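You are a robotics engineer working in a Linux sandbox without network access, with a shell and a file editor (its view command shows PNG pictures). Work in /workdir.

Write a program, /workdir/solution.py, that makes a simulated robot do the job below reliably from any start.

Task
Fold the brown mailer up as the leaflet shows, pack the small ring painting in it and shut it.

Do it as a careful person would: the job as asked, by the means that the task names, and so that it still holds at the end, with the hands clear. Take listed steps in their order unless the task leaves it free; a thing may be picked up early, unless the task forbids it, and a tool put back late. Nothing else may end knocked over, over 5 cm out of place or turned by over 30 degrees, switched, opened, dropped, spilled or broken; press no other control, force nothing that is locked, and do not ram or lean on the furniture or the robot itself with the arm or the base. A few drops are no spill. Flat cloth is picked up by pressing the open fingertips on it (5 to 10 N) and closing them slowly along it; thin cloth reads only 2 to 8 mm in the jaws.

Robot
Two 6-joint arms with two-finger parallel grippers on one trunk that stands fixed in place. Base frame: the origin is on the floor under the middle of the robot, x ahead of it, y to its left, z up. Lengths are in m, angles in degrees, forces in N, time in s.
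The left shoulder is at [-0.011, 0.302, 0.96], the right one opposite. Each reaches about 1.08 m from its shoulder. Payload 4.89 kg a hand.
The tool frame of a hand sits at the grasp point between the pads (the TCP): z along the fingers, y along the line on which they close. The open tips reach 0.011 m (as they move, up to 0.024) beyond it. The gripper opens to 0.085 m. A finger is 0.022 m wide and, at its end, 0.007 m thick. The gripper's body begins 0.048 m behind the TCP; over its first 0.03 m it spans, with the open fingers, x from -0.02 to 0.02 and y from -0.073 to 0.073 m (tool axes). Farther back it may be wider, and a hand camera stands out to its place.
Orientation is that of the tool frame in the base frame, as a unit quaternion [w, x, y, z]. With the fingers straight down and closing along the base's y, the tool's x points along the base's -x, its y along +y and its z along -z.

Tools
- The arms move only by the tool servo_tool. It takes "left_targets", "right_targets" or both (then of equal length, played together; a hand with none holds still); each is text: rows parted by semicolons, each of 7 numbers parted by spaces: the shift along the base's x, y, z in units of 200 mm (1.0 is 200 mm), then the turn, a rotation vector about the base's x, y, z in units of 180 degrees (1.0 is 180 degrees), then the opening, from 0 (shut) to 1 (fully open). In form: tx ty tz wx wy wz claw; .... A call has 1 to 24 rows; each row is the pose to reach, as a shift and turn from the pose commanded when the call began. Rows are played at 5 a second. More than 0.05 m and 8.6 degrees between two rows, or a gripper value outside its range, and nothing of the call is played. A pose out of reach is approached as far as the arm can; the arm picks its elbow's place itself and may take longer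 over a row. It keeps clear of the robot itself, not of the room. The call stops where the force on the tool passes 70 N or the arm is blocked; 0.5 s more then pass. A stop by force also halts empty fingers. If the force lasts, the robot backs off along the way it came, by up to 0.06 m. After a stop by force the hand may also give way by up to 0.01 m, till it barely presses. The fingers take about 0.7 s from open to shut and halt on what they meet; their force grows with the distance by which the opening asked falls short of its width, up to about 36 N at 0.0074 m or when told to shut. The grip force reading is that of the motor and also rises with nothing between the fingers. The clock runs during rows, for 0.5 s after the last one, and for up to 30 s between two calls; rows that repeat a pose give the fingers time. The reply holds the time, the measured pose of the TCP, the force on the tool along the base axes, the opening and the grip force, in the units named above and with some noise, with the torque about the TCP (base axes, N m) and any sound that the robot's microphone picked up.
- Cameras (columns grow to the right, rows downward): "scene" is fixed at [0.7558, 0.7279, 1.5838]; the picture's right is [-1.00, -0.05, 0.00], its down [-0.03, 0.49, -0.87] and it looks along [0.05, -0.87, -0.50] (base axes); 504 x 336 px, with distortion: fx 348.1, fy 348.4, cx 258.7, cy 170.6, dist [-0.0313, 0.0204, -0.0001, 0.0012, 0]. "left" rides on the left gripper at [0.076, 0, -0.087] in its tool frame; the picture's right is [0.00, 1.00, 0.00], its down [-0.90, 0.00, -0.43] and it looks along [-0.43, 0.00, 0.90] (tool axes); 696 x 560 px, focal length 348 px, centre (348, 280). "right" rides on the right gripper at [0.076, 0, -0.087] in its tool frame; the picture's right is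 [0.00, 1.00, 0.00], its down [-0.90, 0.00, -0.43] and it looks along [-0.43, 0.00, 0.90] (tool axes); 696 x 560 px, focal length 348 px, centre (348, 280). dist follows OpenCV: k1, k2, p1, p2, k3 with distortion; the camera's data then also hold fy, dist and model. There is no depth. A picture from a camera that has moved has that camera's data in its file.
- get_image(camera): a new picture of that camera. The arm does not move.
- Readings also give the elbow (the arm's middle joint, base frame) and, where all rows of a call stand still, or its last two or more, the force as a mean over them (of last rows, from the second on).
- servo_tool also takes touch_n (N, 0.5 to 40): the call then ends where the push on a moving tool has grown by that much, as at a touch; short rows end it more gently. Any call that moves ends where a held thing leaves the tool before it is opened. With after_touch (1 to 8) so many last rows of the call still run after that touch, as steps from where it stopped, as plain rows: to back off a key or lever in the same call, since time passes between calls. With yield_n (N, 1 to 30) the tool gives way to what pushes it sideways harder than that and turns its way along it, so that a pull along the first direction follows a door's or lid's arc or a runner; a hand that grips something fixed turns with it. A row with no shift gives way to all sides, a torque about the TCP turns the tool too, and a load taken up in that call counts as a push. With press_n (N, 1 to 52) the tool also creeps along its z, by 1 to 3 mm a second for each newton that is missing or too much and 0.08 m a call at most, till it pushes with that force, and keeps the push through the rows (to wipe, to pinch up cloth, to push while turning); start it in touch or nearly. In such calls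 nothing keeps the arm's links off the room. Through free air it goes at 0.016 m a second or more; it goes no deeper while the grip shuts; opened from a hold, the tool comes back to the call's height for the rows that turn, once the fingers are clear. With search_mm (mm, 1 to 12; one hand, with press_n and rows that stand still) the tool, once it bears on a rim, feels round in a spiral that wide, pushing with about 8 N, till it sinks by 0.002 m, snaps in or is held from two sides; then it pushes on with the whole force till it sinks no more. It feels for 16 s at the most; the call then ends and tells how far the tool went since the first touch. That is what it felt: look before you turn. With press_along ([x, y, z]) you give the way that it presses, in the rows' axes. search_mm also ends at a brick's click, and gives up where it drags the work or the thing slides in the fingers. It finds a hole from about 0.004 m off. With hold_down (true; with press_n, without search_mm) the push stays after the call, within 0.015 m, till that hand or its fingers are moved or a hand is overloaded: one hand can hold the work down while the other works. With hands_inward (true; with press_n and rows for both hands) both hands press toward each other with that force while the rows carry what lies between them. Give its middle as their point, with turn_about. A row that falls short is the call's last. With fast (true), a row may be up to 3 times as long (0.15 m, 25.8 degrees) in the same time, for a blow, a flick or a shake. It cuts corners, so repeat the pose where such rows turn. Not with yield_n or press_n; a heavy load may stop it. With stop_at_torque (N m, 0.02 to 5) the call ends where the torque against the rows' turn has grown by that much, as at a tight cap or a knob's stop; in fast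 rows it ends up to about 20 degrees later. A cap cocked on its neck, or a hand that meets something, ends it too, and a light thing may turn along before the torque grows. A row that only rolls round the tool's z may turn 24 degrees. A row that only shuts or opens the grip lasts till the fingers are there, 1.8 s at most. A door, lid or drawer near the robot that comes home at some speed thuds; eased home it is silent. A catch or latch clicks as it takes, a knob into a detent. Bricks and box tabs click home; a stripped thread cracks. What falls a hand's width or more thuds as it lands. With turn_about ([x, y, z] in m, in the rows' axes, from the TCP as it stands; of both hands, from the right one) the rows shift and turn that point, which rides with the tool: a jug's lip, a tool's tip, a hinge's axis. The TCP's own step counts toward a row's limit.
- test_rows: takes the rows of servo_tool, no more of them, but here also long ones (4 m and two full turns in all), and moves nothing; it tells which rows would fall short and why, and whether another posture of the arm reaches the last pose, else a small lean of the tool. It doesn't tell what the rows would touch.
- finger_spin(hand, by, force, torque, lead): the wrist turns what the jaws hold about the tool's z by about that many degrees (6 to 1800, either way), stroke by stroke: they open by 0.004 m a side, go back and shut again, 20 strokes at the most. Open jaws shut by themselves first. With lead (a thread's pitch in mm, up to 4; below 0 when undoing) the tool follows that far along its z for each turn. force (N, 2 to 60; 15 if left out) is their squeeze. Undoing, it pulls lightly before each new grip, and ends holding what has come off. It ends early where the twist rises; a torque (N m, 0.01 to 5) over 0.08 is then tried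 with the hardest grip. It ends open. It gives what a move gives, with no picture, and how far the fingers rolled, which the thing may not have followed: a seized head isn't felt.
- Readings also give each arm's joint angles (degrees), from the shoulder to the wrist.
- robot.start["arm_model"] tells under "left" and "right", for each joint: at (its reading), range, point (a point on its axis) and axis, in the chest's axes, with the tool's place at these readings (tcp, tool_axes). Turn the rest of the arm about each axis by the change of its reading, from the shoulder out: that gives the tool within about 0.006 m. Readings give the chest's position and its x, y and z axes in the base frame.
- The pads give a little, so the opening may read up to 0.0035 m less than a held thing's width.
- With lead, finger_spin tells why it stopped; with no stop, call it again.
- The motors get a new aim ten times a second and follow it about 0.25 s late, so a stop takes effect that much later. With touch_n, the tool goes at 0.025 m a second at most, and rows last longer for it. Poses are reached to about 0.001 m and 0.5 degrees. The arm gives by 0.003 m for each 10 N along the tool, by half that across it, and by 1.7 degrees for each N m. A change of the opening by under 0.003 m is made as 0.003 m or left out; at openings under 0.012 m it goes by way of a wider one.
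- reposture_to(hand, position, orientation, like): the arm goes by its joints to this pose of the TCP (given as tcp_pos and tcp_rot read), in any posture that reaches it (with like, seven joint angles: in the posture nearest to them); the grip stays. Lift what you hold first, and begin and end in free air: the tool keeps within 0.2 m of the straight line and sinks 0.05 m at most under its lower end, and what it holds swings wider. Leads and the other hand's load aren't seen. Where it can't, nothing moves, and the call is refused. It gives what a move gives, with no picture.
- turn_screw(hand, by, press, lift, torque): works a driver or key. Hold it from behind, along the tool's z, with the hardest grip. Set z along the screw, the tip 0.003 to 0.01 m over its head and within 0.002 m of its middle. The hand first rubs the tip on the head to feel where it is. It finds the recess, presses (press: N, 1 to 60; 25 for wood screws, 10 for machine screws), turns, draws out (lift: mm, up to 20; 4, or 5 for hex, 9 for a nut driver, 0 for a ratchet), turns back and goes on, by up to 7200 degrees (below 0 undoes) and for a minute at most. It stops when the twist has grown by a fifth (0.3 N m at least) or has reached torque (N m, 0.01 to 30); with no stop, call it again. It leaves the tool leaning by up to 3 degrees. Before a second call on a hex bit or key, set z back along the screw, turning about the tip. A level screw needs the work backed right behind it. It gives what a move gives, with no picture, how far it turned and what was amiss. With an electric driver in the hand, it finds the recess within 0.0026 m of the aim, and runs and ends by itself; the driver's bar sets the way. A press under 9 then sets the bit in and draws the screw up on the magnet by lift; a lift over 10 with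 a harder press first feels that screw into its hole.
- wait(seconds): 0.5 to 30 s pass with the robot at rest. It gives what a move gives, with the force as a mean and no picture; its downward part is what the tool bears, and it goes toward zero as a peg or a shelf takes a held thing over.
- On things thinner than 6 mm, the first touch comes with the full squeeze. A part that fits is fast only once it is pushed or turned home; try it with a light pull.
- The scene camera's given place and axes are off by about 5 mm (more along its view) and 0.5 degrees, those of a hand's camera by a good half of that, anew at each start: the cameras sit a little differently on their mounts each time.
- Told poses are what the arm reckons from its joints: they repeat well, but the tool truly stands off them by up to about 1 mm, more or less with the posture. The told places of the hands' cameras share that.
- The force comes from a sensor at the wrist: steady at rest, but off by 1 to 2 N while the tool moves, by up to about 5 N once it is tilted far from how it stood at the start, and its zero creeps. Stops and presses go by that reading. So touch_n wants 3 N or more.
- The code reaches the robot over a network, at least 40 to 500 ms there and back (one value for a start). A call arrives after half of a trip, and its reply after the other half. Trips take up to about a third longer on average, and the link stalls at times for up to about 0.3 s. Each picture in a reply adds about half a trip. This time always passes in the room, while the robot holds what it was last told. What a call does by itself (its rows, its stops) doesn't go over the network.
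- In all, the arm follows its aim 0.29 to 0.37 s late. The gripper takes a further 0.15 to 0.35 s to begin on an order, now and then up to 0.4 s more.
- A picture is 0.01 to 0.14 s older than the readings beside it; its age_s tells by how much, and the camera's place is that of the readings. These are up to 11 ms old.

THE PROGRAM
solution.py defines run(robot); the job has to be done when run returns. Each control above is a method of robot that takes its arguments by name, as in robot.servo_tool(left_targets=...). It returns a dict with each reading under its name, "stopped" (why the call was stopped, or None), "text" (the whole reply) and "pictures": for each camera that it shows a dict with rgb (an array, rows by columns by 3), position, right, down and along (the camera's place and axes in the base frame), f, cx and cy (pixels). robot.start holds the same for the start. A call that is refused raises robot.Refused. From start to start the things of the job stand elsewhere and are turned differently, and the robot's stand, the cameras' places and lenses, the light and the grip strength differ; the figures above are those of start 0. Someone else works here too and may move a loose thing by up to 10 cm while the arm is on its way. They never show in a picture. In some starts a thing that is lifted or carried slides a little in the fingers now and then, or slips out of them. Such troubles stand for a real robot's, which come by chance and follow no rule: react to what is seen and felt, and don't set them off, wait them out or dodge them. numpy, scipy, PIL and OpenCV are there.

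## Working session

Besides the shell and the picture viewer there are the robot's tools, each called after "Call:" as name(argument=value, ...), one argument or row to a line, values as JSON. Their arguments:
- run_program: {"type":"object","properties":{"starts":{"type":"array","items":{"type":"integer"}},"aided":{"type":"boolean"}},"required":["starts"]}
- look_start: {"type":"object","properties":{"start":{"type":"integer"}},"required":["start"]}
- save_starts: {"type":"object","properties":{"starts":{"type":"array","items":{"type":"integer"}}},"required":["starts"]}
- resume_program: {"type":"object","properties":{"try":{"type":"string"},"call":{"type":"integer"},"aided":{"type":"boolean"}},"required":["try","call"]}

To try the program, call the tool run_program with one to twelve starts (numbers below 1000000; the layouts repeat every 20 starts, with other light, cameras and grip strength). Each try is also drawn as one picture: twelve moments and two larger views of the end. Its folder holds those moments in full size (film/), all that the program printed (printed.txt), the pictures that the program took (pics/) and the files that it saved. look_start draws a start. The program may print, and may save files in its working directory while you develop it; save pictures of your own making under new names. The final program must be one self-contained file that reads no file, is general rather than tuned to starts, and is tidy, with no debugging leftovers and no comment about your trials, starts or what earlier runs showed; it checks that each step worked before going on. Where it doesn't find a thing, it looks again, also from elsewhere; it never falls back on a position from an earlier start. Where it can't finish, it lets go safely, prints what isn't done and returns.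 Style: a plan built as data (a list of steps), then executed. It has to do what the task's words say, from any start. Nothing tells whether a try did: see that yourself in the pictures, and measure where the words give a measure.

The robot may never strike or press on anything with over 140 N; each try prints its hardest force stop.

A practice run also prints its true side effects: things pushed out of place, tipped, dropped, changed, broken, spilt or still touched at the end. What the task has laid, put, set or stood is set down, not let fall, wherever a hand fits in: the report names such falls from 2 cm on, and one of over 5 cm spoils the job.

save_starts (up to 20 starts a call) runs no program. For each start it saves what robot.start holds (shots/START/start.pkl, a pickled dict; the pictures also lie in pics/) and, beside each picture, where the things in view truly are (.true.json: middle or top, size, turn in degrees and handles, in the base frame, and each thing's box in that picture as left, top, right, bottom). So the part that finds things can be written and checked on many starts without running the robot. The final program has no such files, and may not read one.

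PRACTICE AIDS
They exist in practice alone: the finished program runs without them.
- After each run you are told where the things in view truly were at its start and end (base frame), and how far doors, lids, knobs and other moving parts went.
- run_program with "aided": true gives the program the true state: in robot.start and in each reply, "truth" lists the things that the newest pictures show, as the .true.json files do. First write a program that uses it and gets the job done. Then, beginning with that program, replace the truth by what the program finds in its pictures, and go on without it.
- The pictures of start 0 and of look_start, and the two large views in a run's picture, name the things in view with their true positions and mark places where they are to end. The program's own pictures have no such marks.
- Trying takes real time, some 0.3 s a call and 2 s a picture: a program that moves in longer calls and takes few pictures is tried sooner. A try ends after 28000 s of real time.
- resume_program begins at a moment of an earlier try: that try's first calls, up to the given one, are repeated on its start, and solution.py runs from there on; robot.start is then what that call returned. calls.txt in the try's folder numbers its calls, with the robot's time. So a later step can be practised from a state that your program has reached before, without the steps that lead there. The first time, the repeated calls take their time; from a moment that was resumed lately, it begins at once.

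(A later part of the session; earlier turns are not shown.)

```bash
cd /workdir && cat src/80_skills.py src/90_plan.py; cat exp/log.py exp/aid.py exp/x.py; cat mk.sh lg.sh
```

```text
# ---------------------------------------------------------------- folding, packing and shutting

def fold_wall(job, wall):
    """The left hand takes the wall by its ear, bends it well past upright and eases it back."""
    hand, box, start = job.left, job.box, job.folds.get(wall, 0.0)
    take_hold(job, hand, ear_pinch(box, wall, start), 36, 70)
    hand.move(*[ear_pinch(box, wall, angle) for angle in np.linspace(start, WALL_OVERFOLD, 24)[1:]], settle=15)
    hand.move(*[ear_pinch(box, wall, angle) for angle in np.linspace(WALL_OVERFOLD, 95, 12)[1:]])
    hand.grip(25)
    hand.move(backed(hand.pose, 60), moved(backed(hand.pose, 60), 0.05 * box.u))


def hold_floor(job, side):
    box = job.box
    press_floor(job, lambda height: floor_hold(box, side, height), 20)


def leave_floor(job):
    job.right.rise(15)
    job.right.move(moved(job.right.pose, 0.13 * UP))


def fold_ears(job, side):
    """The right hand holds the floor down; the left one sweeps both ears of this side into the box."""
    hand, box = job.left, job.box
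    outward = MM * side * box.u
    hold_floor(job, side)
    for end in (1, -1):
        start = ear_push(box, side, end, 0, gap=16)
        arc = [ear_push(box, side, end, angle) for angle in np.linspace(0, EAR_OVERFOLD, 14)]
        hand.travel(moved(start, 60 * outward), start, *arc, settle=8)
        hand.move(moved(arc[-1], 125 * outward))
    hand.move(moved(hand.pose, 50 * outward))
    leave_floor(job)


def roll_side(job, side):
    """The left hand raises the side wall, rolls it over the ears and presses its tabs into the floor."""
    hand, box = job.left, job.box
    hold_floor(job, side)
    ready, *roll = side_roll(box, side)
    hand.travel(ready, settle=3)
    hand.move(*roll)
    hand.move(side_pose(box, side, 95, 17, 90, 45), shift=0.008)
    hand.sounds = ""
    hand.move(*side_squeeze(box, side), settle=1)
    hand.grip(30)
    hand.move(side_pose(box, side, 105, 70, 90, 30), side_pose(box, side, 87, 66, 90), settle=3)
    hand.touch(side_pose(box, side, 87, 50, 90), 5)
    hand.press(22)
    hand.rise(30)
    hand.move(side_pose(box, side, 230, 100, 70))
    leave_floor(job)


def painting_pick(job):
    """The hand, tilt and pose with which the painting is best taken from its holder."""
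    frame = frame_of(job.painting)

    def option(hand, end, tilt, skew):
        pose = painting_grip(frame.at(0, 0, PAINTING_HEIGHT / 2), heading(frame.yaw + end + skew), UP, tilt)
        room = hand.room_at([backed(pose, 70), pose, moved(pose, 0.06 * UP)])
        return (3 * min(room, AMPLE_ROOM) - abs(skew) - abs(tilt - 40) / 8 - 2 * (hand is job.left),
                room, hand, tilt, pose)

    _, room, *pick = max((option(*choice) for choice in itertools.product(
        (job.right, job.left), (0, 180), range(20, 81, 10), range(-24, 25, 4))), key=lambda found: found[0])
    if room < 1:
        raise Trouble("the painting is out of reach")
    return pick


def standing_side(job, box, hand, tilt):
    """The room, and the side from which this hand best stands the painting in the box."""
    return max((min(AMPLE_ROOM + 6, hand.room_at([leaning_grip(box, side, *PAINTING_LEAN, lift, tilt)
                                                  for lift in (90, 0)])), side) for side in (1, -1))


def laying_poses(box, side):
    """The right hand takes the leaning painting from above and draws its foot to the back wall."""
    return [leaning_grip(box, side, v, angle, lift, 0)
            for v, angle, lift in ((*PAINTING_LEAN, 0), (-38, 72, 4), (0, 60, 4), (44, 45, 4), (44, 45, -4))]


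def laying_side(job, box):
    """The room, and the side that the right hand's camera is best turned away from, to lay the painting down."""
    return max((min(AMPLE_ROOM + 6, job.right.room_at(laying_poses(box, side) + painting_descent(box, side)[::3])), side)
               for side in (1, -1))


def stand_painting(job):
    """Take the painting from its holder and stand it in the box, leaning on the front wall."""
    job.look_for_painting()
    box = job.box
    hand, tilt, grip = painting_pick(job)
    side = standing_side(job, box, hand, tilt)[1]
    take_hold(job, hand, grip, 50, 70, "painting")
    corners = (job.room.things.pop("painting")[::6] - grip[0]) @ grip[1] / MM
    hand.load = np.c_[corners, np.full(len(corners), 6.0)]
    hand.move(moved(grip, 0.03 * UP), shift=0.01)
    hand.move(moved(grip, 0.06 * UP))
    hand.travel(painting_grip(box.at(0, -35, 120), side * box.u, UP, tilt),
                leaning_grip(box, side, *PAINTING_LEAN, 25, tilt))
    hand.touch(leaning_grip(box, side, *PAINTING_LEAN, -4, tilt), 3)
    hand.load = hand.load[:0]
    let_go(hand, 34, 90)
    if hand is job.left:
        hand.move(moved(hand.pose, -0.12 * job.edge.v))


def lay_painting(job):
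    """Lay the leaning painting flat on the box's floor."""
    hand, box = job.right, job.box
    side = laying_side(job, box)[1]
    grip, *carry, down = laying_poses(box, side)
    take_hold(job, hand, grip, 36, 70, "painting")
    hand.move(*carry, shift=0.02)
    hand.touch(down, 3)
    for pose in painting_descent(box, side):
        hand.move(pose, settle=1)
    clear = moved(hand.pose, -0.006 * box.v)
    hand.move(clear, moved(clear, 0.12 * UP))


def fold_wing(job, side):
    """One hand holds the lid while the other sweeps this wing in."""
    box = job.box
    holder, pusher = (job.left, job.right) if side > 0 else (job.right, job.left)
    start = wing_push(box, side, 0, gap=12)
    beside = moved(start, 0.045 * side * box.u)
    pusher.travel(moved(beside, -0.07 * box.v))
    take_hold(job, holder, lid_hold(box, side), 40, 80)
    pusher.move(beside, start, *[wing_push(box, side, angle) for angle in np.linspace(0, WING_OVERFOLD, 14)], settle=12)
    out = wing_push(box, side, 75, gap=25)
    pusher.move(wing_push(box, side, 110), wing_push(box, side, 75), out, moved(out, 0.06 * side * box.u))
    let_go(holder, 40, 80)
    job.left.move(moved(job.left.pose, -0.1 * job.edge.v))


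def fold_flap(job):
    """The left hand holds the tray while the right one bends the flap over the lid's edge."""
    hand, box = job.right, job.box
    hand.travel(backed(opened(flap_pinch(box, 0, 0), 36), 70))
    take_hold(job, job.left, tray_hold(box), 24, 60)
    take_hold(job, hand, flap_pinch(box, 0, 0), 36, 70)
    hand.move(*[flap_pinch(box, -18 * min(1, 1.5 * part), 104 * part) for part in np.arange(1, 15) / 14], settle=6)
    hand.move(flap_pinch(box, -9, 80), flap_pinch(box, 0, 58))
    let_go(hand, 30, 60)
    let_go(job.left, 24, 60)
    job.left.move(moved(job.left.pose, -0.1 * box.u))


def shut_lid(job):
    """Tuck the flap in behind the front wall and press the lid home."""
    hand, box = job.right, job.box
    ready, first, *rest = lid_tuck(box)
    hand.travel(ready, settle=1)
    job.confirm(hand)
    hand.approach(first)
    for pose in rest:
        hand.move(pose, shift=0.012, settle=1)
    hand.touch(moved(one_finger(box, roof_points(box, 90, 90)[0], -1, 90, 70), -0.004 * UP), 8)
    hand.press(15)
    hand.rise(8)
    hand.move(moved(hand.pose, 0.08 * UP))


# ---------------------------------------------------------------- the plan

# `folds` are the angles that the mailer's panels have to show once the step is done.
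Step = namedtuple("Step", "name station action arguments folds", defaults=(None, None, (), {}))


def ears(side):
    return {("front ear", side): 80.0, ("back ear", side): 80.0}


def side_wall(side):
    return {(name, side): 90.0 for name in ("outer", "top", "inner", "front ear", "back ear")} | UPRIGHT


PLAN = [
    Step("find the mailer and the painting", None, survey),
    Step("draw the blank to the counter's edge", None, drag_blank),
    Step("fold the front wall up", folding_station, fold_wall, ("front",), {"front": 92.0}),
    Step("fold the back wall up", folding_station, fold_wall, ("back",), {"back": 92.0}),
    Step("fold the first two ears in", folding_station, fold_ears, (1,), ears(1)),
    Step("fold the other two ears in", turned_station, fold_ears, (-1,), ears(-1)),
    Step("roll the first side wall over and lock it", turned_station, roll_side, (-1,), side_wall(-1)),
    Step("roll the other side wall over and lock it", folding_station, roll_side, (1,), side_wall(1)),
    Step("stand the painting in the box", closing_station, stand_painting),
    Step("lay the painting flat", None, lay_painting),
    Step("fold one wing of the lid in", closing_station, fold_wing, (1,), {("wing", 1): 84.0}),
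    Step("fold the other wing in", closing_station, fold_wing, (-1,), {("wing", -1): 84.0}),
    Step("fold the flap", closing_station, fold_flap, (), {"flap": 55.0}),
    Step("shut the lid", closing_station, shut_lid, (), {"lid": 90.0, "flap": 90.0}),
]
TRIES = 3


def withdraw(job):
    """Set down what is carried, let go, and draw both hands back."""
    for hand in (job.left, job.right):
        if len(hand.load):
            hand.touch(moved(hand.pose, -0.25 * UP), 5)
            hand.load = hand.load[:0]
        hand.pose = hand.measured(hand.pose[2])
        hand.grip(min(FULL_OPEN, hand.width + 20))
        hand.play(densify(hand.pose, [backed(hand.pose, 80)]))


def carry_out(job, step):
    """Do the step and see that it worked, trying again if it did not; tell whether it is done."""
    for attempt in range(TRIES):
        try:
            if attempt:
                withdraw(job)
                if job.ground:
                    job.look(step.folds)
            if step.station:
                bring(job, step.station(job))
            step.action(job, *step.arguments)
            if step.action is not survey:
                job.look(step.folds)
            wrong = [name for name, angle in step.folds.items() if abs(job.folds.get(name, 0) - angle) > 14]
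            if wrong:
                raise Trouble(f"not folded: {wrong}")
            return True
        except (Trouble, job.robot.Refused) as trouble:
            print(f"{step.name}: {trouble}")
    return False


def run(robot):
    job = Job(robot)
    for number, step in enumerate(PLAN):
        if not carry_out(job, step):
            withdraw(job)
            print("Not done: " + "; ".join(left.name for left in PLAN[number:]))
            return
    print("The mailer is folded, packed and shut.")

# ---- development: logging
ONLY[:]=[]
NAMES={'front':'front wall','back':'back wall','lid':'lid','flap':'tuck flap'}
for _s,_n in ((1,'right'),(-1,'left')):
    for _a,_b in (('front ear','front ear'),('back ear','back ear'),('outer','outer wall'),('top','wall top'),('inner','inner wall'),('wing','lid wing')): NAMES[_a,_s]=_n+' '+_b
def truefolds(r):
    T=things(r); return {k:T['brown mailer '+n]['now'] for k,n in NAMES.items() if 'brown mailer '+n in T}
DEV=dict(step='',n=0,truth=None,calls=0)
def note(*a):
    with open('log.txt','a') as f: print(*a,file=f)
def keep_state(job):
    return dict(box=job.box,folds=dict(job.folds),painting=job.painting,packed=job.packed,edge=job.room.edge,things=dict(job.room.things),ground=job.ground,stations=dict(job.stations),felt=job.height_felt)
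def plain(x):
    if isinstance(x,Frame): return ('Frame',x.origin,x.yaw)
    if isinstance(x,Ground): return ('Ground',x.edge.origin,x.edge.yaw,x.gaps)
    if isinstance(x,dict): return {k:plain(v) for k,v in x.items()}
    return x
def unplain(x):
    if isinstance(x,tuple) and x and isinstance(x[0],str) and x[0]=='Frame': return Frame(*x[1:])
    if isinstance(x,tuple) and x and isinstance(x[0],str) and x[0]=='Ground':
        g=Ground.__new__(Ground); g.edge=Frame(*x[1:3]); g.gaps=x[3]; return g
    if isinstance(x,dict): return {k:unplain(v) for k,v in x.items()}
    return x
def _picture(job,hand):
    import sys
    r=job.robot.get_image(camera=hand.name); pic=r['pictures'][hand.name]; DEV['truth']=r; DEV['calls']+=1
    f=sys._getframe(1); tag=f.f_code.co_name; tag=f.f_back.f_code.co_name if tag=='view_of' else tag
    st=keep_state(job); st.pop('ground'); st.pop('things')
    e=dict(pic=dict(pic),truth=r.get('truth'),hand=hand.name,tag=tag,step=DEV['step'],mount=hand.mount.copy(),brown=job.right.brown,state=plain(st),t=max(h.reply['t'] for h in (job.left,job.right)),
           L={k:v for k,v in job.left.reply.items() if k.startswith('left_')},R={k:v for k,v in job.right.reply.items() if k.startswith('right_')})
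    pickle.dump(e,open('p%03d.pkl'%DEV['n'],'wb')); 
    T=things(r) if r.get('truth') else {}
    note(' pic %d %s %s'%(DEV['n'],hand.name,tag),angles(r) if T and tag=='look' else '',[T['small ring painting'].get(k) for k in ('centre','yaw','tilt')] if 'small ring painting' in T and 'painting' in str(DEV['step']) else ''); DEV['n']+=1
    return View(pic,hand)
Job.picture=_picture
class Spy:
    def __init__(s,robot): s.robot=robot; s.start=robot.start; s.Refused=robot.Refused; s.get_image=robot.get_image; s.job=None
    def servo_tool(s,**kw):
        import sys
        r=s.robot.servo_tool(**kw); DEV['calls']+=1; n='left' if 'left_targets' in kw else 'right'; f=sys._getframe(1); names=[]
        while f and len(names)<5: names.append(f.f_code.co_name+(':%d'%f.f_lineno if len(names)>=1 else '')); f=f.f_back
        names=[x for x in names if not x.startswith(('play','_carry','carry_out','run'))]
        h=getattr(s.job,n); old=h.reply; h.reply=r; b=s.job.box; F=h.force; t=h.tip; w=h.width; h.reply=old
        extra={k:v for k,v in r.items() if not k.startswith(('left','right','chest')) and k not in('text','t','truth','pictures','stopped')}
        note('  %d t%.0f %s'%(DEV['calls'],r['t'],n[0]),'/'.join(x.split(':')[0] for x in names[:3][::-1]),b.to_local(t).round(1) if b else '','w%.1f'%w,(F@b.axes).round(1) if b else '',' '.join((k[:22]+':'+str(v)[:90*('reach' in k or 'heard' in k)]) for k,v in extra.items()),(r['stopped'] or '')[:70]*(not extra))
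        if any(p in x for p in DEV.get('peek',()) for x in names):
            T={}
            for c in DEV.get('cams',('right',)): T.update(things(s.robot.get_image(camera=c))); DEV['calls']+=1
            q={'truth':list(T.values())}; note('      ',angles(q).split('([')[0],'box %s %.1f tilt %s'%(b.to_local(truebox(q).origin)[:2].round(1),wrap(truebox(q).yaw-b.yaw),T['brown mailer'].get('tilt')) if 'brown mailer' in T else '',
                 (b.to_local(T['small ring painting']['centre']).round(0),T['small ring painting']['tilt']) if 'small ring painting' in T and 'painting' in DEV['step'][1] else '')
        return r
_carry_out=carry_out
def carry_out(job,step):
    i=PLAN.index(step); DEV['step']=(i,step.name); note('STEP',i,step.name,'calls',DEV['calls'])
    pickle.dump(dict(state=plain(keep_state(job)),calls=DEV['calls'],n=DEV['n'],hands={h.name:dict(pose=h.pose,home=h.home,mount=h.mount,brown=h.brown) for h in (job.left,job.right)},
                     model={k:job.robot.start[k] for k in ('arm_model','chest position')}),open('step%02d.pkl'%i,'wb'))
    if i>=DEV.get('stop',99): return True
    return _carry_out(job,step)
_print=print
def print(*a,**k):
    _print(*a,**k)
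    if 'file' not in k: note('PRINT',*a)
_Job_init=Job.__init__
def _init(job,robot):
    spy=Spy(robot); spy.job=job
    if 'resume' in DEV:
        S=pickle.load(open('/workdir/runs/%s/step%02d.pkl'%DEV['resume'],'rb')); r=robot.wait(seconds=0.5); spy.start={**r,**S['model']}
    _Job_init(job,spy)
    if 'resume' in DEV:
        s=unplain(S['state']); job.box,job.folds,job.painting,job.packed,job.room.edge,job.room.things,job.ground,job.stations,job.height_felt=[s[k] for k in ('box','folds','painting','packed','edge','things','ground','stations','felt')]
        for h in (job.left,job.right): h.__dict__.update(S['hands'][h.name])
        DEV['calls']=S['calls']+1; DEV['n']=S['n']
        global carry_out
        inner=carry_out; carry_out=lambda job,step: True if PLAN.index(step)<DEV['resume'][1] else inner(job,step)
Job.__init__=_init

# ---- development: the truth in place of sight
def _recognise(job,view,hoped):
    r=DEV['truth']
    if 'brown mailer' not in things(r): return None
    b=truebox(r); return state_of(Frame([*b.origin[:2],job.edge.origin[2]],b.yaw),{**job.folds,**hoped,**truefolds(r)})
def confirm(job,hand,thing='mailer'):
    job.picture(hand); r=DEV['truth']; T=things(r)
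    if thing=='mailer' and 'brown mailer' in T:
        b=truebox(r); d=job.box.to_local(b.origin)
        if np.hypot(*d[:2])>5: raise Trouble('the mailer has moved %s'%d.round())
    if thing=='painting' and 'small ring painting' in T and 'painting' in job.room.things:
        d=frame_of(job.painting).to_local(T['small ring painting']['centre'])
        if np.hypot(*d[:2])>7: raise Trouble('the painting has moved %s'%d.round())
Job.recognise=_recognise; Job.confirm=confirm
DEV.update(resume=('062_start2',3),stop=8,peek=('fold_wall',),cams=('right',)); TRIES=1
def both(job,w):
    fold_wall(job,'back'); job.look(); fold_wall(job,'front')
PLAN[3]=PLAN[3]._replace(action=both)
#!/bin/bash
# mk.sh [exp.py] : sources + development helpers (+ experiment)
cd /workdir; cat src/[1-9]*.py devlib.py "$@" > solution.py; python3 -m py_compile solution.py
#!/bin/bash
# lg.sh run : compact log
grep -v "view_of\|withdraw\|confirm" /workdir/runs/$1/log.txt | sed 's/  */ /g; s/back ear/be/g; s/front ear/fe/g; s/\[ /[/g; s/take_hold/th/; s/travel\/move/trav/; s/stopped in row/stop/' | cut -c1-${2:-170}
```

Call:
resume_program(
  try="062_start2",
  call=56,
  aided=true,
)

```text
start 2: the program ran to its end; ended at 399 s after 127 calls; force stops 0; side effects: none; picture: runs/065_start2/film.png
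truly, at the start (base frame, m): brown mailer middle [0.745, -0.301, 0.913], turned -132.0 degrees; small ring painting middle [0.99, -0.064, 0.967], turned -8.0 degrees; brown mailer inside top [0.748, -0.304, 0.914], turned -132.0 degrees; brown mailer right front ear middle [0.602, -0.329, 0.913], turned to -0.0 degrees (shut 90.0, open 0.0); brown mailer right inner wall middle [0.625, -0.434, 0.913], turned to 0.0 degrees (shut 90.0, open 0.0); brown mailer right wall top middle [0.645, -0.412, 0.913], turned to -0.0 degrees (shut 90.0, open 0.0); brown mailer right outer wall middle [0.665, -0.39, 0.913], turned to -0.0 degrees (shut 90.0, open 0.0)
truly, at the end (base frame, m): brown mailer middle [0.708, -0.206, 0.912], turned -45.0 degrees; small ring painting middle [0.99, -0.064, 0.967], turned -8.0 degrees; brown mailer inside top [0.711, -0.203, 0.914], turned -45.0 degrees; brown mailer left lid wing middle [0.691, -0.08, 1.026], turned to 0.0 degrees (shut 90.0, open 0.0); brown mailer left inner wall middle [0.627, -0.126, 0.973], turned to 65.2 degrees (shut 90.0, open 0.0); brown mailer left wall top middle [0.614, -0.113, 0.952], turned to 29.6 degrees (shut 90.0, open 0.0); brown mailer tuck flap middle [0.771, -0.143, 1.106], turned to 0.0 degrees (shut 90.0, open 0.0); brown mailer left outer wall middle [0.628, -0.127, 0.931], turned to 43.6 degrees (shut 90.0, open 0.0); brown mailer left back ear middle [0.668, -0.112, 0.941], turned to 78.7 degrees (shut 90.0, open 0.0); brown mailer lid middle [0.763, -0.152, 1.024], turned to -1.0 degrees (shut 90.0, open 0.0); brown mailer front wall middle [0.662, -0.252, 0.939], turned to 82.6 degrees (shut 90.0, open 0.0); brown mailer back wall middle [0.754, -0.16, 0.939], turned to 82.6 degrees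 (shut 90.0, open 0.0); brown mailer right lid wing middle [0.834, -0.223, 1.026], turned to 0.0 degrees (shut 90.0, open 0.0); brown mailer right back ear middle [0.803, -0.246, 0.941], turned to 78.3 degrees (shut 90.0, open 0.0); brown mailer right front ear middle [0.748, -0.3, 0.941], turned to 79.2 degrees (shut 90.0, open 0.0); brown mailer right outer wall middle [0.793, -0.291, 0.913], turned to 0.4 degrees (shut 90.0, open 0.0)
truly, parts that move: brown mailer right front ear turns from 90 (shut) to 0 (open) degrees: -0 at the start, -56 to 142.1 on the way, 79.2 at the end; brown mailer right inner wall turns from 90 (shut) to 0 (open) degrees: 0 at the start, -0.9 to 0 on the way, -0.4 at the end; brown mailer right wall top turns from 90 (shut) to 0 (open) degrees: -0 at the start, -1.3 to -0 on the way, -0.3 at the end; brown mailer right outer wall turns from 90 (shut) to 0 (open) degrees: -0 at the start, -4.1 to 0.4 on the way, 0.4 at the end; brown mailer back wall turns from 90 (shut) to 0 (open) degrees: -0.1 at the start, -0.1 to 147.5 on the way, 82.6 at the end; brown mailer right back ear turns from 90 (shut) to 0 (open) degrees: -0 at the start, -56.7 to 141.4 on the way, 78.3 at the end; brown mailer right lid wing turns from 90 (shut) to 0 (open) degrees: 0 at the start, 0 to 0 on the way, 0 at the end; brown mailer lid turns from 90 (shut) to 0 (open) degrees: 0 at the start, -1 to 0.2 on the way, -1 at the end
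roll the first side wall over and lock it: not folded: [('outer', -1), ('top', -1), ('inner', -1)]
Not done: roll the first side wall over and lock it; roll the other side wall over and lock it; stand the painting in the box; lay the painting flat; fold one wing of the lid in; fold the other wing in; fold the flap; shut the lid
```

```bash
cd /workdir && ./lg.sh 065_start2 200
```

```text
STEP 3 fold the back wall up calls 57
 58 t121 l th/trav [177.8 120.1 2.4] w35.9 [1.4 0.9 -0.5] 
 front 79, R outer -2 box [0. 0.] 0.0 tilt 0 
 61 t126 l th/approach/touch [116.8 85.4 2.6] w35.9 [1.8 0.9 -0.6] 
 front 79, R outer -2 box [0. 0.] 0.0 tilt 0 
 63 t128 l fold_wall/th/grip [115.9 84.8 2.5] w3.0 [1.7 1. -0.4] 
 front 79, R outer -2 box [0. 0.] 0.0 tilt 0 
 65 t134 l both/fold_wall/move [114.9 48.8 23.5] w3.3 [0.8 0.9 0.5] 
 back 136, front 79, L be -2, R be -14 box [-0.1 0.7] -0.1 tilt 0 
 67 t139 l both/fold_wall/move [113.1 41.3 20.6] w3.3 [2.9 3.2 4.1] 
 back 148, front 79, L be -28, R be -57 box [9.3 -16.9] 3.3 tilt 32 
 69 t143 l both/fold_wall/move [115.9 59.3 26.3] w3.0 [1.3 1.2 -0.9] 
 back 88, front 79, L be -12, R be 9 box [8.6 -15.9] 10.5 tilt 21 
 71 t145 l both/fold_wall/grip [116.1 59.1 26.2] w24.8 [1.6 1.2 -0.9] 
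 back 83, front 79, L be -12, R be -2 box [14.5 -16.3] 6.0 tilt 0 
 73 t147 l both/fold_wall/move [218. 56.7 55.7] w24.8 [0.7 1.4 -0.8] 
 back 83, front 79, L be -12, R be -2 box [14.5 -16.3] 6.0 tilt 0 
 pic 14 right look back 83, front 79, L be -12, R be -2 ([0.711, -0.186, 0.912], 142.0, 0) 
 77 t151 l th/trav [177.5 -73.9 60.5] w35.9 [1.2 1.2 -1.1] 
 back 83, front 79, R be -2 box [0. 0.] 0.0 tilt 0 
 80 t155 l th/approach/touch [116.6 -66.1 25.7] w35.9 [1.2 1.2 -0.5] 
 back 83, front 79, R be -2 box [0. 0.] 0.0 tilt 0 
 82 t158 l fold_wall/th/grip [115.7 -66. 25.1] w3.0 [1.2 1.3 -0.6] 
 back 82, front 79, R be -2 box [-0.1 0.2] 0.1 tilt 0 
 84 t164 l both/fold_wall/move [113.6 -43.5 24.3] w8.1 [3.1 -2.9 6.3] 
 back 80, front 147, L fe -20, R be -2, R fe -29 box [-1.3 4.3] 0.2 tilt 9 
 86 t168 l both/fold_wall/move [113.7 -42.2 20.4] w3.3 [2.7 -2.1 2.1] 
 back 80, front 149, L fe -32, R be -2, R fe -56 box [7.9 12. ] -1.4 tilt 31 
 88 t172 l both/fold_wall/move [115.5 -59.4 26.4] w3.0 [1.4 1. -0.9] 
 back 78, front 88, L fe -14, R be -2, R fe 4 box [3. 10.5] -5.9 tilt 17 
 90 t174 l both/fold_wall/grip [115.6 -59.3 26.6] w24.8 [1.1 0.9 -0.6] 
 back 79, front 88, L fe -14, R be -2, R fe -7 box [3. 9.5] -3.0 tilt 0 
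 92 t176 l both/fold_wall/move [218. -56.8 56.3] w24.8 [0.7 0.8 -1.1] 
 back 79, front 88, L be -12, L fe -14, R be -2, R fe -7 box [3. 9.6] -3.1 tilt 0 
 pic 16 right look back 79, front 88, L fe -14, R be -2, R fe -7 ([0.702, -0.191, 0.912], 139.0, 0) 
STEP 4 fold the first two ears in calls 95
 96 t184 r th/trav [11.2 -50.4 162.6] w31.4 [-0.9 0.7 -0.2] 
 97 t186 r th/trav [-0.3 -66.6 112.6] w31.4 [-0.6 0.3 -0.6] 
 99 t191 r th/approach/touch [-0.2 -62.7 22.9] w31.4 [-0.5 0.3 -0.5] 
 100 t193 r stroke/th/grip [-0.3 -62.5 22.3] w3.0 [-0.5 0.3 -0.3] 
 101 t195 r bring/stroke/move [-17. -54.3 22.4] w3.0 [-0.5 0.2 -0.8] 
 102 t197 r stroke/let_go/grip [-0.1 -62.5 23. ] w30.0 [-0.2 0.3 -0.4] 
 103 t198 r stroke/let_go/move [0.2 -66.1 113. ] w30.0 [-0.5 0.2 -1.1] 
 pic 18 right look back 78, front 88, L fe -14, R be -3, R fe -7 ([0.707, -0.205, 0.912], 135.0, 0) 
 107 t211 r press_floor/trav [-17.8 -2.6 191. ] w0.0 [-1.2 1.2 0.2] 
 108 t213 r press_floor/trav [-38.2 -10.6 149.7] w0.0 [-1.2 1.6 -0.2] 
 110 t215 r hold_floor/press_floor/move [-38.3 -10.9 74.8] w0.0 [-1.1 1.6 0.8] 
 111 t218 r press_floor/approach/touch [-38.2 -10.7 13.7] w0.0 [-1.4 1.4 0.1] 
 112 t220 r hold_floor/press_floor/touch [-38.1 -10.9 6.2] w0.0 [-0.9 1.5 1.4] stop 1 (righ: 
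 113 t222 r hold_floor/press_floor/press [-38. -10.9 5.7] w0.0 [1.3 3.8 17.3] 
 114 t227 l fold_ears/trav [106.8 23.1 13.8] w0.0 [1.6 1.7 -0.8] 
 115 t232 l fold_ears/trav [62.9 27.5 13.9] w0.0 [1.6 0.4 -0.4] 
 116 t233 l fold_ears/move [187.2 27.5 13.3] w0.0 [0.9 1.1 -0.6] 
 117 t238 l fold_ears/trav [63.2 -28.3 13.6] w0.0 [1.7 1.2 -0.4] 
 118 t240 l fold_ears/trav [63.2 -28.3 13.6] w0.0 [1.6 1.3 -0.4] 
 119 t242 l fold_ears/move [187.9 -28.2 13.7] w0.0 [0.8 1.1 -0.5] 
 120 t243 l fold_ears/move [238.1 -28.2 13. ] w0.0 [1.1 0.6 -0.4] 
 121 t245 r leave_floor/rise/move [-38.2 -11. 11.4] w0.0 [-1.1 1.7 0.2] 
 122 t246 r fold_ears/leave_floor/move [-37.3 -10.7 141.5] w0.0 [-1.3 1.8 -0.3] 
 pic 20 right look back 77, front 84, L fe -14, R be 79, R fe 80 ([0.707, -0.205, 0.912], 135.0, 0) 
STEP 5 fold the other two ears in calls 125
 126 t257 r th/trav [0.3 -71.7 112.1] w31.4 [-0.8 0.6 -0.4] 
 128 t262 r th/approach/touch [0.1 -63.4 22.7] w31.4 [-1. 0.3 -0.3] 
 129 t264 r stroke/th/grip [0.3 -63.5 21.9] w3.0 [-0.8 0.2 -0. ] 
 130 t269 r bring/stroke/move [29.5 57. 22.3] w3.0 [-0.4 0. -0.1] 
 131 t271 r bring/stroke/move [0.6 64.3 22.3] w3.0 [0. 0.4 -0.1] 
 132 t273 r stroke/let_go/grip [-0.2 -63.6 23. ] w30.0 [0. -0.6 -0.2] 
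 133 t274 r stroke/let_go/move [0.1 -72.8 112.5] w30.0 [0.5 -1.1 -0.2] 
 pic 22 right look back 71, front 84, L be -12, L fe -14, R be 78, R fe 79 ([0.707, -0.206, 0.912], -45.0, 0) 
 137 t288 r press_floor/trav [17.1 -2.5 192. ] w0.0 [0.9 -1.3 -0.1] 
 138 t290 r press_floor/trav [37.9 -9.8 150.3] w0.0 [1. -1.3 0.2] 
 140 t292 r hold_floor/press_floor/move [37.5 -10.6 75.1] w0.0 [1.3 -1.6 -0.1] 
 141 t295 r press_floor/approach/touch [37.6 -10.5 14.1] w0.0 [1.5 -1.8 0.6] 
 142 t297 r hold_floor/press_floor/touch [37.5 -10.5 6.3] w0.0 [1.6 -1.6 1.2] stop 1 (righ: 
 143 t299 r hold_floor/press_floor/press [37.5 -10.5 5.8] w0.0 [-0.7 -3.8 16.5] 
 144 t304 l fold_ears/trav [-195.2 85.6 77.7] w0.0 [-1.2 -1.2 -0.3] 
 145 t309 l fold_ears/trav [-63. 27.5 13.6] w0.0 [-1.8 -1.4 -0.3] 
 146 t312 l fold_ears/trav [-63. 27.5 13.6] w0.0 [-1.8 -1.5 -0.1] 
 147 t313 l fold_ears/move [-187.9 27.9 13.1] w0.0 [-1.1 -0.8 -0.2] 
 148 t318 l fold_ears/trav [-63. -26.7 13.6] w0.0 [-1.8 -0.3 -0.3] 
 149 t320 l fold_ears/trav [-63. -26.7 13.6] w0.0 [-1.7 -0.2 -0.2] 
 150 t322 l fold_ears/move [-187.7 -27.2 13.2] w0.0 [-1.1 -0.7 -0.8] 
 151 t323 l fold_ears/move [-237.6 -27. 13.7] w0.0 [-0.7 -0.8 0. ] 
 152 t324 r leave_floor/rise/move [38.2 -10.1 11.8] w0.0 [2. -1.8 -0.5] 
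 153 t326 r fold_ears/leave_floor/move [38.2 -10.2 141.7] w0.0 [1. -1.7 -0.2] 
 pic 24 right look back 78, front 84, L be 78, L fe 79, R be 78, R fe 79 ([0.707, -0.206, 0.912], -45.0, 0) 
STEP 6 roll the first side wall over and lock it calls 156
 157 t339 r press_floor/trav [16.8 -2.5 191.3] w0.0 [1.3 -1.1 0.1] 
 158 t342 r press_floor/trav [37.7 -9.7 150.1] w0.0 [1.3 -1.8 0.5] 
 160 t343 r hold_floor/press_floor/move [37.2 -10.5 75.6] w0.0 [1.7 -1.8 0.3] 
 161 t347 r press_floor/approach/touch [37.2 -10.2 13.9] w0.0 [1.5 -1.5 -0.2] 
 162 t348 r hold_floor/press_floor/touch [37.4 -10. 6.1] w0.0 [1.6 -1.5 1.4] stop 1 (righ: 
 163 t350 r hold_floor/press_floor/press [37.4 -10.1 5.6] w0.0 [-0.4 -3.4 16.5] 
 164 t353 l roll_side/trav [-229.6 -7.5 -19.5] w0.0 [-1.9 -1.5 0.4] 
 165 t358 l roll_side/move [-78.1 -7.1 53.6] w45.9 [-3.7 0.7 2.6] 
 166 t361 l roll_side/move [-72.7 -7.6 42.6] w48.5 [-1.7 1.4 6.5] 
 167 t363 l roll_side/move [-73.7 -7.5 24.2] w50.7 [-4.5 1.5 11.3] 
 168 t367 l roll_side/move [-85.7 -7.7 23.8] w47.7 [20.9 0.7 17.6] 
 169 t371 l roll_side/grip [-87.1 -8. 29.3] w30.7 [0.3 -0.4 2. ] 
 170 t373 l roll_side/move [-86.3 -7.9 66.7] w0.0 [-0.1 -0.1 1. ] 
 171 t375 l roll_side/touch [-86.5 -7.5 60.7] w0.0 [0.6 -0.1 2. ] stop 1 (left: 
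 172 t377 l roll_side/press [-84.7 -7.5 59. ] w0.0 [1.3 0.1 16.9] 
 173 t378 l roll_side/rise/move [-86.6 -7.6 77.6] w0.0 [0.6 0.1 0.8] 
 174 t380 l roll_side/move [-229.6 -8.1 99.9] w0.0 [-0.1 -0.4 0.5] 
 175 t381 r leave_floor/rise/move [37.7 -10.1 11. ] w0.0 [1.6 -1.5 -0.2] 
 176 t383 r roll_side/leave_floor/move [38.1 -10.1 141.3] w0.0 [1.6 -1.6 -0.3] 
 pic 26 right look back 83, front 83, L be 79, L fe 79, L inner 65, L outer 44, L top 30, R be 78, R fe 79 ([0.708, -0.206, 0.912], -45.0, 0) 
PRINT roll the first side wall over and lock it: not folded: [('outer', -1), ('top', -1), ('inner', -1)]
PRINT Not done: roll the first side wall over and lock it; roll the other side wall over and lock it; stand the painting in the box; lay the painting flat; fold one wing of the lid in; fold the other 
```

```bash
cd /workdir && ls exp | tr '\n' ' '; echo; ls runs | tr '\n' ' '; echo; grep -l "click" runs/*/printed.txt runs/*/log.txt 2>/dev/null | tr '\n' ' '; ls runs/065_start2 | tr '\n' ' '
```

```text
aid.py common.py dry.py e10.py e11.py e12.py e13.py e14.py e15.py e16.py e17.py e18.py e19.py e20.py e21.py e22.py e23.py e24.py e25.py e26.py e27.py e28.py e29.py e30.py e31.py e32.py e33.py e34.py e35.py e36.py e37.py e38.py far.py k1.py k2.py k3.py log.py p1.py plan1.py plan2.py s1.py t1.py t2.py t3.py t4.py t5.py t6.py t7.py t8.py t9.py v1.py v2.py v3.py v4.py v5.py v6.py v7.py x.py 
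002_start0 003_start9 004_start9 005_start9 006_start9 007_start9 008_start2 009_start2 010_start2 011_start2 012_start2 013_start2 014_start2 015_start2 016_start2 017_start2 018_start2 019_start2 020_start2 021_start2 022_start2 023_start2 024_start2 025_start2 026_start2 027_start2 028_start2 029_start2 030_start2 031_start2 032_start2 033_start2 034_start2 035_start2 036_start2 037_start2 038_start2 039_start2 040_start2 041_start2 042_start2 043_start2 044_start2 045_start2 046_start2 047_start2 048_start2 049_start2 050_start2 051_start2 052_start2 053_start2 054_start2 055_start2 056_start2 057_start2 058_start2 059_start2 060_start0 060_start1 060_start2 060_start3 060_start4 060_start5 060_start6 060_start7 060_start8 060_start9 061_start10 061_start11 061_start12 061_start13 061_start14 061_start15 061_start16 061_start17 061_start18 061_start19 062_start15 062_start2 063_start2 064_start2 065_start2 
runs/041_start2/printed.txt runs/046_start2/printed.txt calls.txt film film.png log.txt p013.pkl p014.pkl p015.pkl p016.pkl p017.pkl p018.pkl p019.pkl p020.pkl p021.pkl p022.pkl p023.pkl p024.pkl p025.pkl p026.pkl pics printed.txt solution.py step03.pkl step04.pkl step05.pkl step06.pkl 
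```

View /workdir/runs/065_start2/film.png

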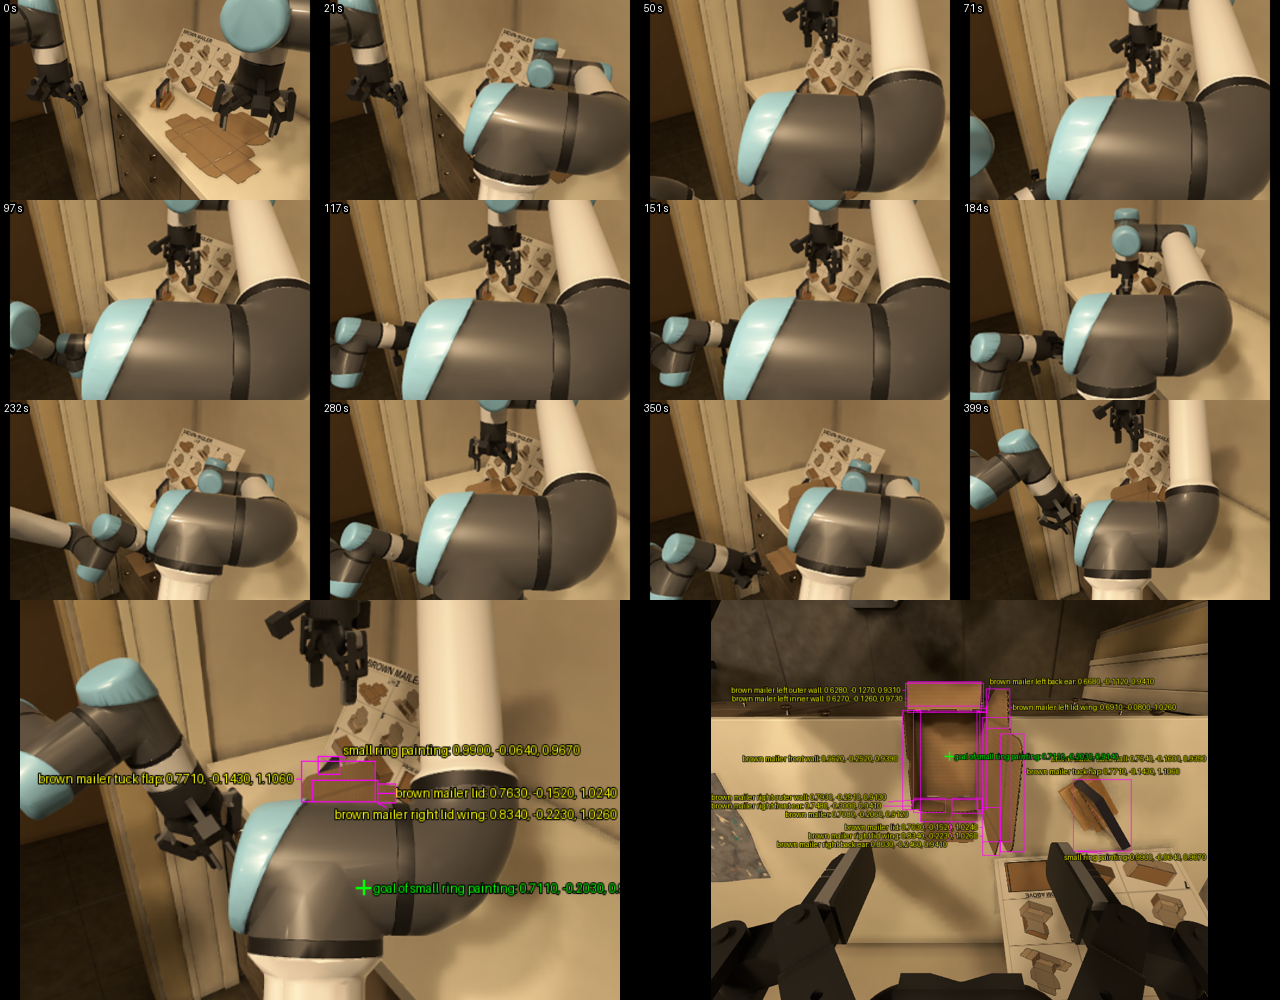

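```bash
cd /workdir && for r in 041 046; do echo == $r; cut -c1-230 runs/${r}_start2/printed.txt | tail -42; done; grep -n "def run" -A70 runs/046_start2/solution.py | tail -85
```

```text
== 041
box [ 0.5 95.8  0. ] rel -88.5 back 86, front 89, R front ear 90, R inner 102, R outer 90, R top 77 ([0.689, -0.221, 0.912], 136.0, 0)
press      t220 l tip [86.5 -7.5 59.1] w0.0 F [-0.3  0.1  1.3] back 86, front 89, R front ear 90, R inner 101, R outer 90, R top 78 ([0.689, -0.221, 0.913], 136.0, 0)  

press      t221 l tip [86.7 -7.7 57.5] w0.0 F [-0.4  0.   1.8] back 86, front 89, R front ear 90, R inner 100, R outer 90, R top 79 ([0.689, -0.221, 0.912], 136.0, 0)  

press      t223 l tip [86.6 -7.7 57.1] w0.0 F [-0.3  0.5  4.6] back 86, front 89, R front ear 90, R inner 99, R outer 90, R top 81 ([0.689, -0.221, 0.912], 136.0, 0) {'heard': 'click, click'} 

left joints allow a turn about the tool's z of: [70.0, -270.0]
chest position: [-0.0001, 0.0, 0.9598]
chest axes: [[1.0, 0.0, 0.0001], [0.0, 1.0, -0.0001], [-0.0001, 0.0001, 1.0]]
heard: click, click
press      t224 l tip [86.5 -7.7 57. ] w0.0 F [0.2 0.2 7.8] back 86, front 89, R front ear 90, R inner 99, R outer 90, R top 81 ([0.689, -0.221, 0.912], 136.0, 0)  

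press      t225 l tip [86.4 -7.7 57.1] w0.0 F [-0.1  0.6 11.9] back 86, front 89, R front ear 90, R inner 99, R outer 90, R top 81 ([0.689, -0.221, 0.912], 136.0, 0)  

press      t227 l tip [85.9 -7.7 56.6] w0.0 F [-0.2  0.4 14.7] back 86, front 89, R front ear 90, R inner 95, R outer 90, R top 84 ([0.689, -0.221, 0.912], 136.0, 0)  

press      t228 l tip [85.5 -7.8 56. ] w0.0 F [-0.8  0.3 17.3] back 86, front 89, R front ear 90, R inner 92, R outer 90, R top 89 ([0.689, -0.221, 0.912], 136.0, 0)  

box [ 2.9 95.4  0. ] rel -88.4 back 87, front 89, R front ear 90, R inner 90, R outer 89, R top 89 ([0.687, -0.222, 0.913], 136.0, 0)
== 046
box [ 1.2 92.   0. ] rel 89.7 back 88, front 90, L back ear 78, L front ear 77 ([0.686, -0.219, 0.912], -46.0, 0)
hold       t264 r tip [38.1  0.4  5.8] w0.0 F [-0.9 -3.4 16.1] back 88, front 90, L back ear 78, L front ear 77 ([0.686, -0.219, 0.912], -46.0, 0)  
under      t272 l tip [-136.1   -8.8  -24.9] w0.0 F [-2.5 -1.5 -0.3] back 88, front 90, L back ear 78, L front ear 77, L outer 3 ([0.686, -0.219, 0.912], -46.0, 0)  
outer      t275 l tip [-95.8  -8.1  41.8] w0.0 F [-4.  -0.8 -0.2] back 87, front 87, L back ear 89, L front ear 89, L outer 88 ([0.686, -0.219, 0.912], -46.0, 0)  
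vertical   t279 l tip [-73.2  -8.3  40.4] w45.5 F [-0.1 -0.1  3.4] back 87, front 88, L back ear 90, L front ear 90, L inner 12, L outer 90, L top 99 ([0.686, -0.219, 0.912], -46.0, 0)  
down       t281 l tip [-73.1  -8.   18.4] w45.9 F [ 0.7 -1.1  3.3] back 88, front 88, L back ear 90, L front ear 90, L inner 35, L outer 90, L top 99 ([0.686, -0.219, 0.912], -46.0, 0)  
closed     t286 l tip [-90.6  -8.3  12.4] w9.2 F [ 7.2 -0.6  4. ] back 88, front 88, L back ear 90, L front ear 90, L inner 109, L outer 90, L top 71 ([0.686, -0.219, 0.912], -46.0, 0)  
opened     t289 l tip [-91.1  -8.5  13.6] w30.3 F [ 1.3 -0.1  0.3] back 88, front 88, L back ear 90, L front ear 90, L inner 101, L outer 90, L top 78 ([0.686, -0.219, 0.912], -46.0, 0)  
touch      t294 l tip [-86.9  -7.8  57.2] w0.0 F [-0.   0.3  1.5] back 89, front 89, L back ear 90, L front ear 90, L inner 97, L outer 90, L top 82 ([0.686, -0.219, 0.912], -46.0, 0) {'heard': 'click, click', 'stopped in row 1 (l
press      t296 l tip [-86.1  -8.   55.4] w0.0 F [ 0.5  0.5 16.8] back 89, front 89, L back ear 90, L front ear 90, L inner 86, L outer 90, L top 95 ([0.686, -0.219, 0.912], -46.0, 0)  
box [ 1.2 91.9  0. ] rel 89.5 L back ear 90, L front ear 90, L inner 85, L outer 90, L top 94 ([0.686, -0.219, 0.912], -46.0, 0)
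565:def run(robot):
566-    ONLY.append("left"); w=setup(robot,2); E=w.E; L=w.L; R=w.R; side=-1
567-    box=seebox(w,'right'); L.pose=opened(L.pose,0); R.pose=opened(R.pose,30)
568-    ax=tool_axes(-UP*cosd(20)-box.u*sind(20),box.u); P=lambda z: tip_pose(box.at(38,0,z),ax,0)
569-    R.rise(130); R.travel(P(260),after=[P(12)]); R.touch(P(-3),5); R.press_down(20); say(R,'hold',box)
570-    roll_only(w,box,side); close_side(w,box,side)
571-    R.rise(15); resync(R); R.rise(100); seebox(w,'left')
```

```bash
cd /workdir && for r in 062_start2 062_start15; do echo $r; grep " look " runs/$r/log.txt | cut -c1-150; done; grep -n "WALL_OVERFOLD, EAR" runs/062_start2/solution.py; cat runs/062_start15/pics/../printed.txt | tail -3; sed -n 1,200p devlib.py | head -80
```

```text
062_start2
 pic 5 right look  ([0.662, -0.214, 0.913], -132.0, 0) 
 pic 6 right look  ([0.662, -0.214, 0.913], -132.0, 0) 
 pic 8 right look  ([0.696, -0.195, 0.913], 162.0, 0) 
 pic 10 right look  ([0.708, -0.207, 0.913], 135.0, 0) 
 pic 12 right look front 79, R outer -2 ([0.71, -0.207, 0.913], 136.0, 0) 
 pic 14 right look back 77, front 79, R outer -2 ([0.71, -0.209, 0.912], 136.0, 0) 
 pic 16 right look back 73, front 76, R back ear 79, R front ear 78, R outer -2 ([0.71, -0.209, 0.912], 136.0, 0) 
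 pic 18 right look back 68, front 76, R back ear 78, R front ear 78 ([0.706, -0.205, 0.912], -45.0, 0) 
 pic 20 right look back 71, front 75, L back ear 78, L front ear 79, R back ear 78, R front ear 78 ([0.706, -0.205, 0.912], -45.0, 0) 
 pic 22 right look back 74, front 75, L back ear 78, L front ear 79, R back ear 75, R front ear 77 ([0.702, -0.206, 0.912], -40.0, 0) 
 pic 23 right look back 74, front 75, L back ear 78, L front ear 79, R back ear 75, R front ear 77 ([0.702, -0.206, 0.912], -40.0, 0) 
 pic 25 right look back 74, front 75, L back ear 78, L front ear 79, R back ear 75, R front ear 77 ([0.707, -0.206, 0.912], -45.0, 0) 
 pic 27 right look back 72, front 77, L back ear 78, L front ear 79, L outer 36, R back ear 78, R front ear 77 ([0.802, -0.293, 0.912], -41.0, 0) 
 pic 28 right look back 72, front 77, L back ear 78, L front ear 79, L outer 36, R back ear 78, R front ear 77 ([0.802, -0.293, 0.912], -41.0, 0) 
 pic 30 right look back 70, front 77, L back ear 78, L front ear 79, L outer 36, R back ear 78, R front ear 77 ([0.706, -0.206, 0.912], -45.0, 0) 
062_start15
 pic 5 right look  ([0.642, -0.285, 0.913], 145.0, 0) 
 pic 7 right look  ([0.676, -0.236, 0.913], 135.0, 0) 
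 pic 9 right look front 79, R outer -2 ([0.678, -0.237, 0.913], 135.0, 0) 
 pic 11 right look back 76, front 79, R outer -2 ([0.679, -0.237, 0.912], 135.0, 0) 
 pic 13 right look back 72, front 76, R back ear 78, R front ear 78, R outer -2 ([0.679, -0.237, 0.912], 135.0, 0) 
 pic 15 right look back 68, front 76, R back ear 77, R front ear 78 ([0.676, -0.236, 0.912], -45.0, 0) 
 pic 17 right look back 71, front 75, L back ear 77, L front ear 78, R back ear 77, R front ear 78 ([0.676, -0.236, 0.912], -45.0, 0) 
 pic 19 right look back 76, front 80, L back ear 77, L front ear 78, R back ear 78, R front ear 78 ([0.672, -0.241, 0.912], -48.0, 0) 
 pic 21 right look back 73, front 73, L back ear 77, L front ear 78, R back ear 75, R front ear 77 ([0.666, -0.242, 0.912], -42.0, 0) 
 pic 22 right look back 73, front 73, L back ear 77, L front ear 78, R back ear 75, R front ear 77 ([0.666, -0.242, 0.912], -42.0, 0) 
 pic 24 right look back 74, front 77, L back ear 77, L front ear 78, L outer 9, R back ear 77, R front ear 77 ([0.676, -0.248, 0.912], -40.0, 0) 
837:WALL_OVERFOLD, EAR_OVERFOLD, WING_OVERFOLD = 143.0, 145.0, 150.0    # card springs back by about 60 degrees
roll the first side wall over and lock it: not folded: [('outer', -1), ('top', -1), ('inner', -1), 'front', 'back']
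roll the first side wall over and lock it: not folded: [('outer', -1), ('top', -1), ('inner', -1), 'back']
Not done: roll the first side wall over and lock it; roll the other side wall over and lock it; stand the painting in the box; lay the painting flat; fold one wing of the lid in; fold the other wing in; fold the flap; shut the lid

# ---- development only
import json, pickle, os, time
np.set_printoptions(suppress=True,precision=4,linewidth=200)
ONLY=['lid']
def things(r):
    t=r['truth']; t=t['things'] if isinstance(t,dict) else t
    return {x['name']:x for x in t}
def angles(r):
    if 'truth' not in r: return ''
    T=things(r); m=T.get('brown mailer',{})
    return ', '.join('%s %.0f'%(k[13:].replace('right','R').replace('left','L').replace(' wall',''),v['now']) for k,v in sorted(T.items()) if 'now' in v and abs(v['now'])>1.5 and (not ONLY or any(o in k for o in ONLY)))+' '+str((m.get('centre'),m.get('yaw'),m.get('tilt')))
def truebox(r):
    T=things(r); ref={'brown mailer':('centre',0,0),'brown mailer back wall':('pivot',0,61.5),'brown mailer front wall':('pivot',0,-61.5),'brown mailer left outer wall':('pivot',-93.2,0),'brown mailer right outer wall':('pivot',93.2,0)}
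    A=[];Bq=[]; ys=[np.radians(T['brown mailer']['yaw'])]
    for k,(f,u,v) in ref.items():
        if k in T: A.append([u/1000,v/1000]); Bq.append(T[k][f][:2])
    yaw=ys[0]; A=np.array(A);Bq=np.array(Bq)
    if len(A)>=4:
        a=A-A.mean(0); b=Bq-Bq.mean(0); y2=np.arctan2((a[:,0]*b[:,1]-a[:,1]*b[:,0]).sum(),(a*b).sum()); yaw=yaw+0.5*((y2-yaw+np.pi)%(2*np.pi)-np.pi)
    R=np.array([[np.cos(yaw),-np.sin(yaw)],[np.sin(yaw),np.cos(yaw)]])
    return Frame([*(Bq-A@R.T).mean(0),0.911],np.degrees(yaw))
def startdata(k): return pickle.load(open(f'/workdir/shots/{k%20}/start.pkl','rb'))
def trueedge(k):
    "origin at the foot of the left base; u along the edge to the right, v into the counter"
    a,c=json.load(open('/workdir/edges.json'))[str(k%20)]; n=heading(a); L=np.array([0.06,0.42,0.911])
    return Frame(L+n*(c-n@L),a-90)
def say(h,tag='',fr=None):
    r=h.reply; F=h.force; p=h.measured(0); t=p[0]+p[1][:,2]*tip_reach(h.width)*MM
    extra={k:v for k,v in r.items() if not k.startswith(('left','right','chest')) and k not in('text','t','truth','pictures','stopped')}
    if fr: t=fr.to_local(t); F=F@fr.axes
    print('%-10s t%.0f %s tip'%(tag,r['t'],h.name[0]),np.round(t,1 if fr else 4),'w%.1f F'%h.width,np.round(F,1),angles(r),extra or '',(r['stopped'] or '')[:60])
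def explain(h,poses):
    other=h.other.arm.body(h.other.joints)
    for i,p in enumerate(poses):
        j=h.arm.solve(p)
        if j is None: print('  no IK at',i,h.room.edge.to_local(p[0]).round(0)); continue
        b=h.arm.body(j); g=distance.cdist(b,other)/MM-BODY_RADII[:,None]-BODY_RADII
        print(' ',i,h.room.edge.to_local(p[0]).round(0),j.round(0),'slack %.0f self %.0f %s counter %.0f air %.0f'%(h.arm.slack(j),g.min(),tuple(int(x) for x in np.unravel_index(g.argmin(),g.shape)),h.room.gap_to_counter(b[4:],BODY_RADII[4:]),h.room_at([p],None,True)))
```

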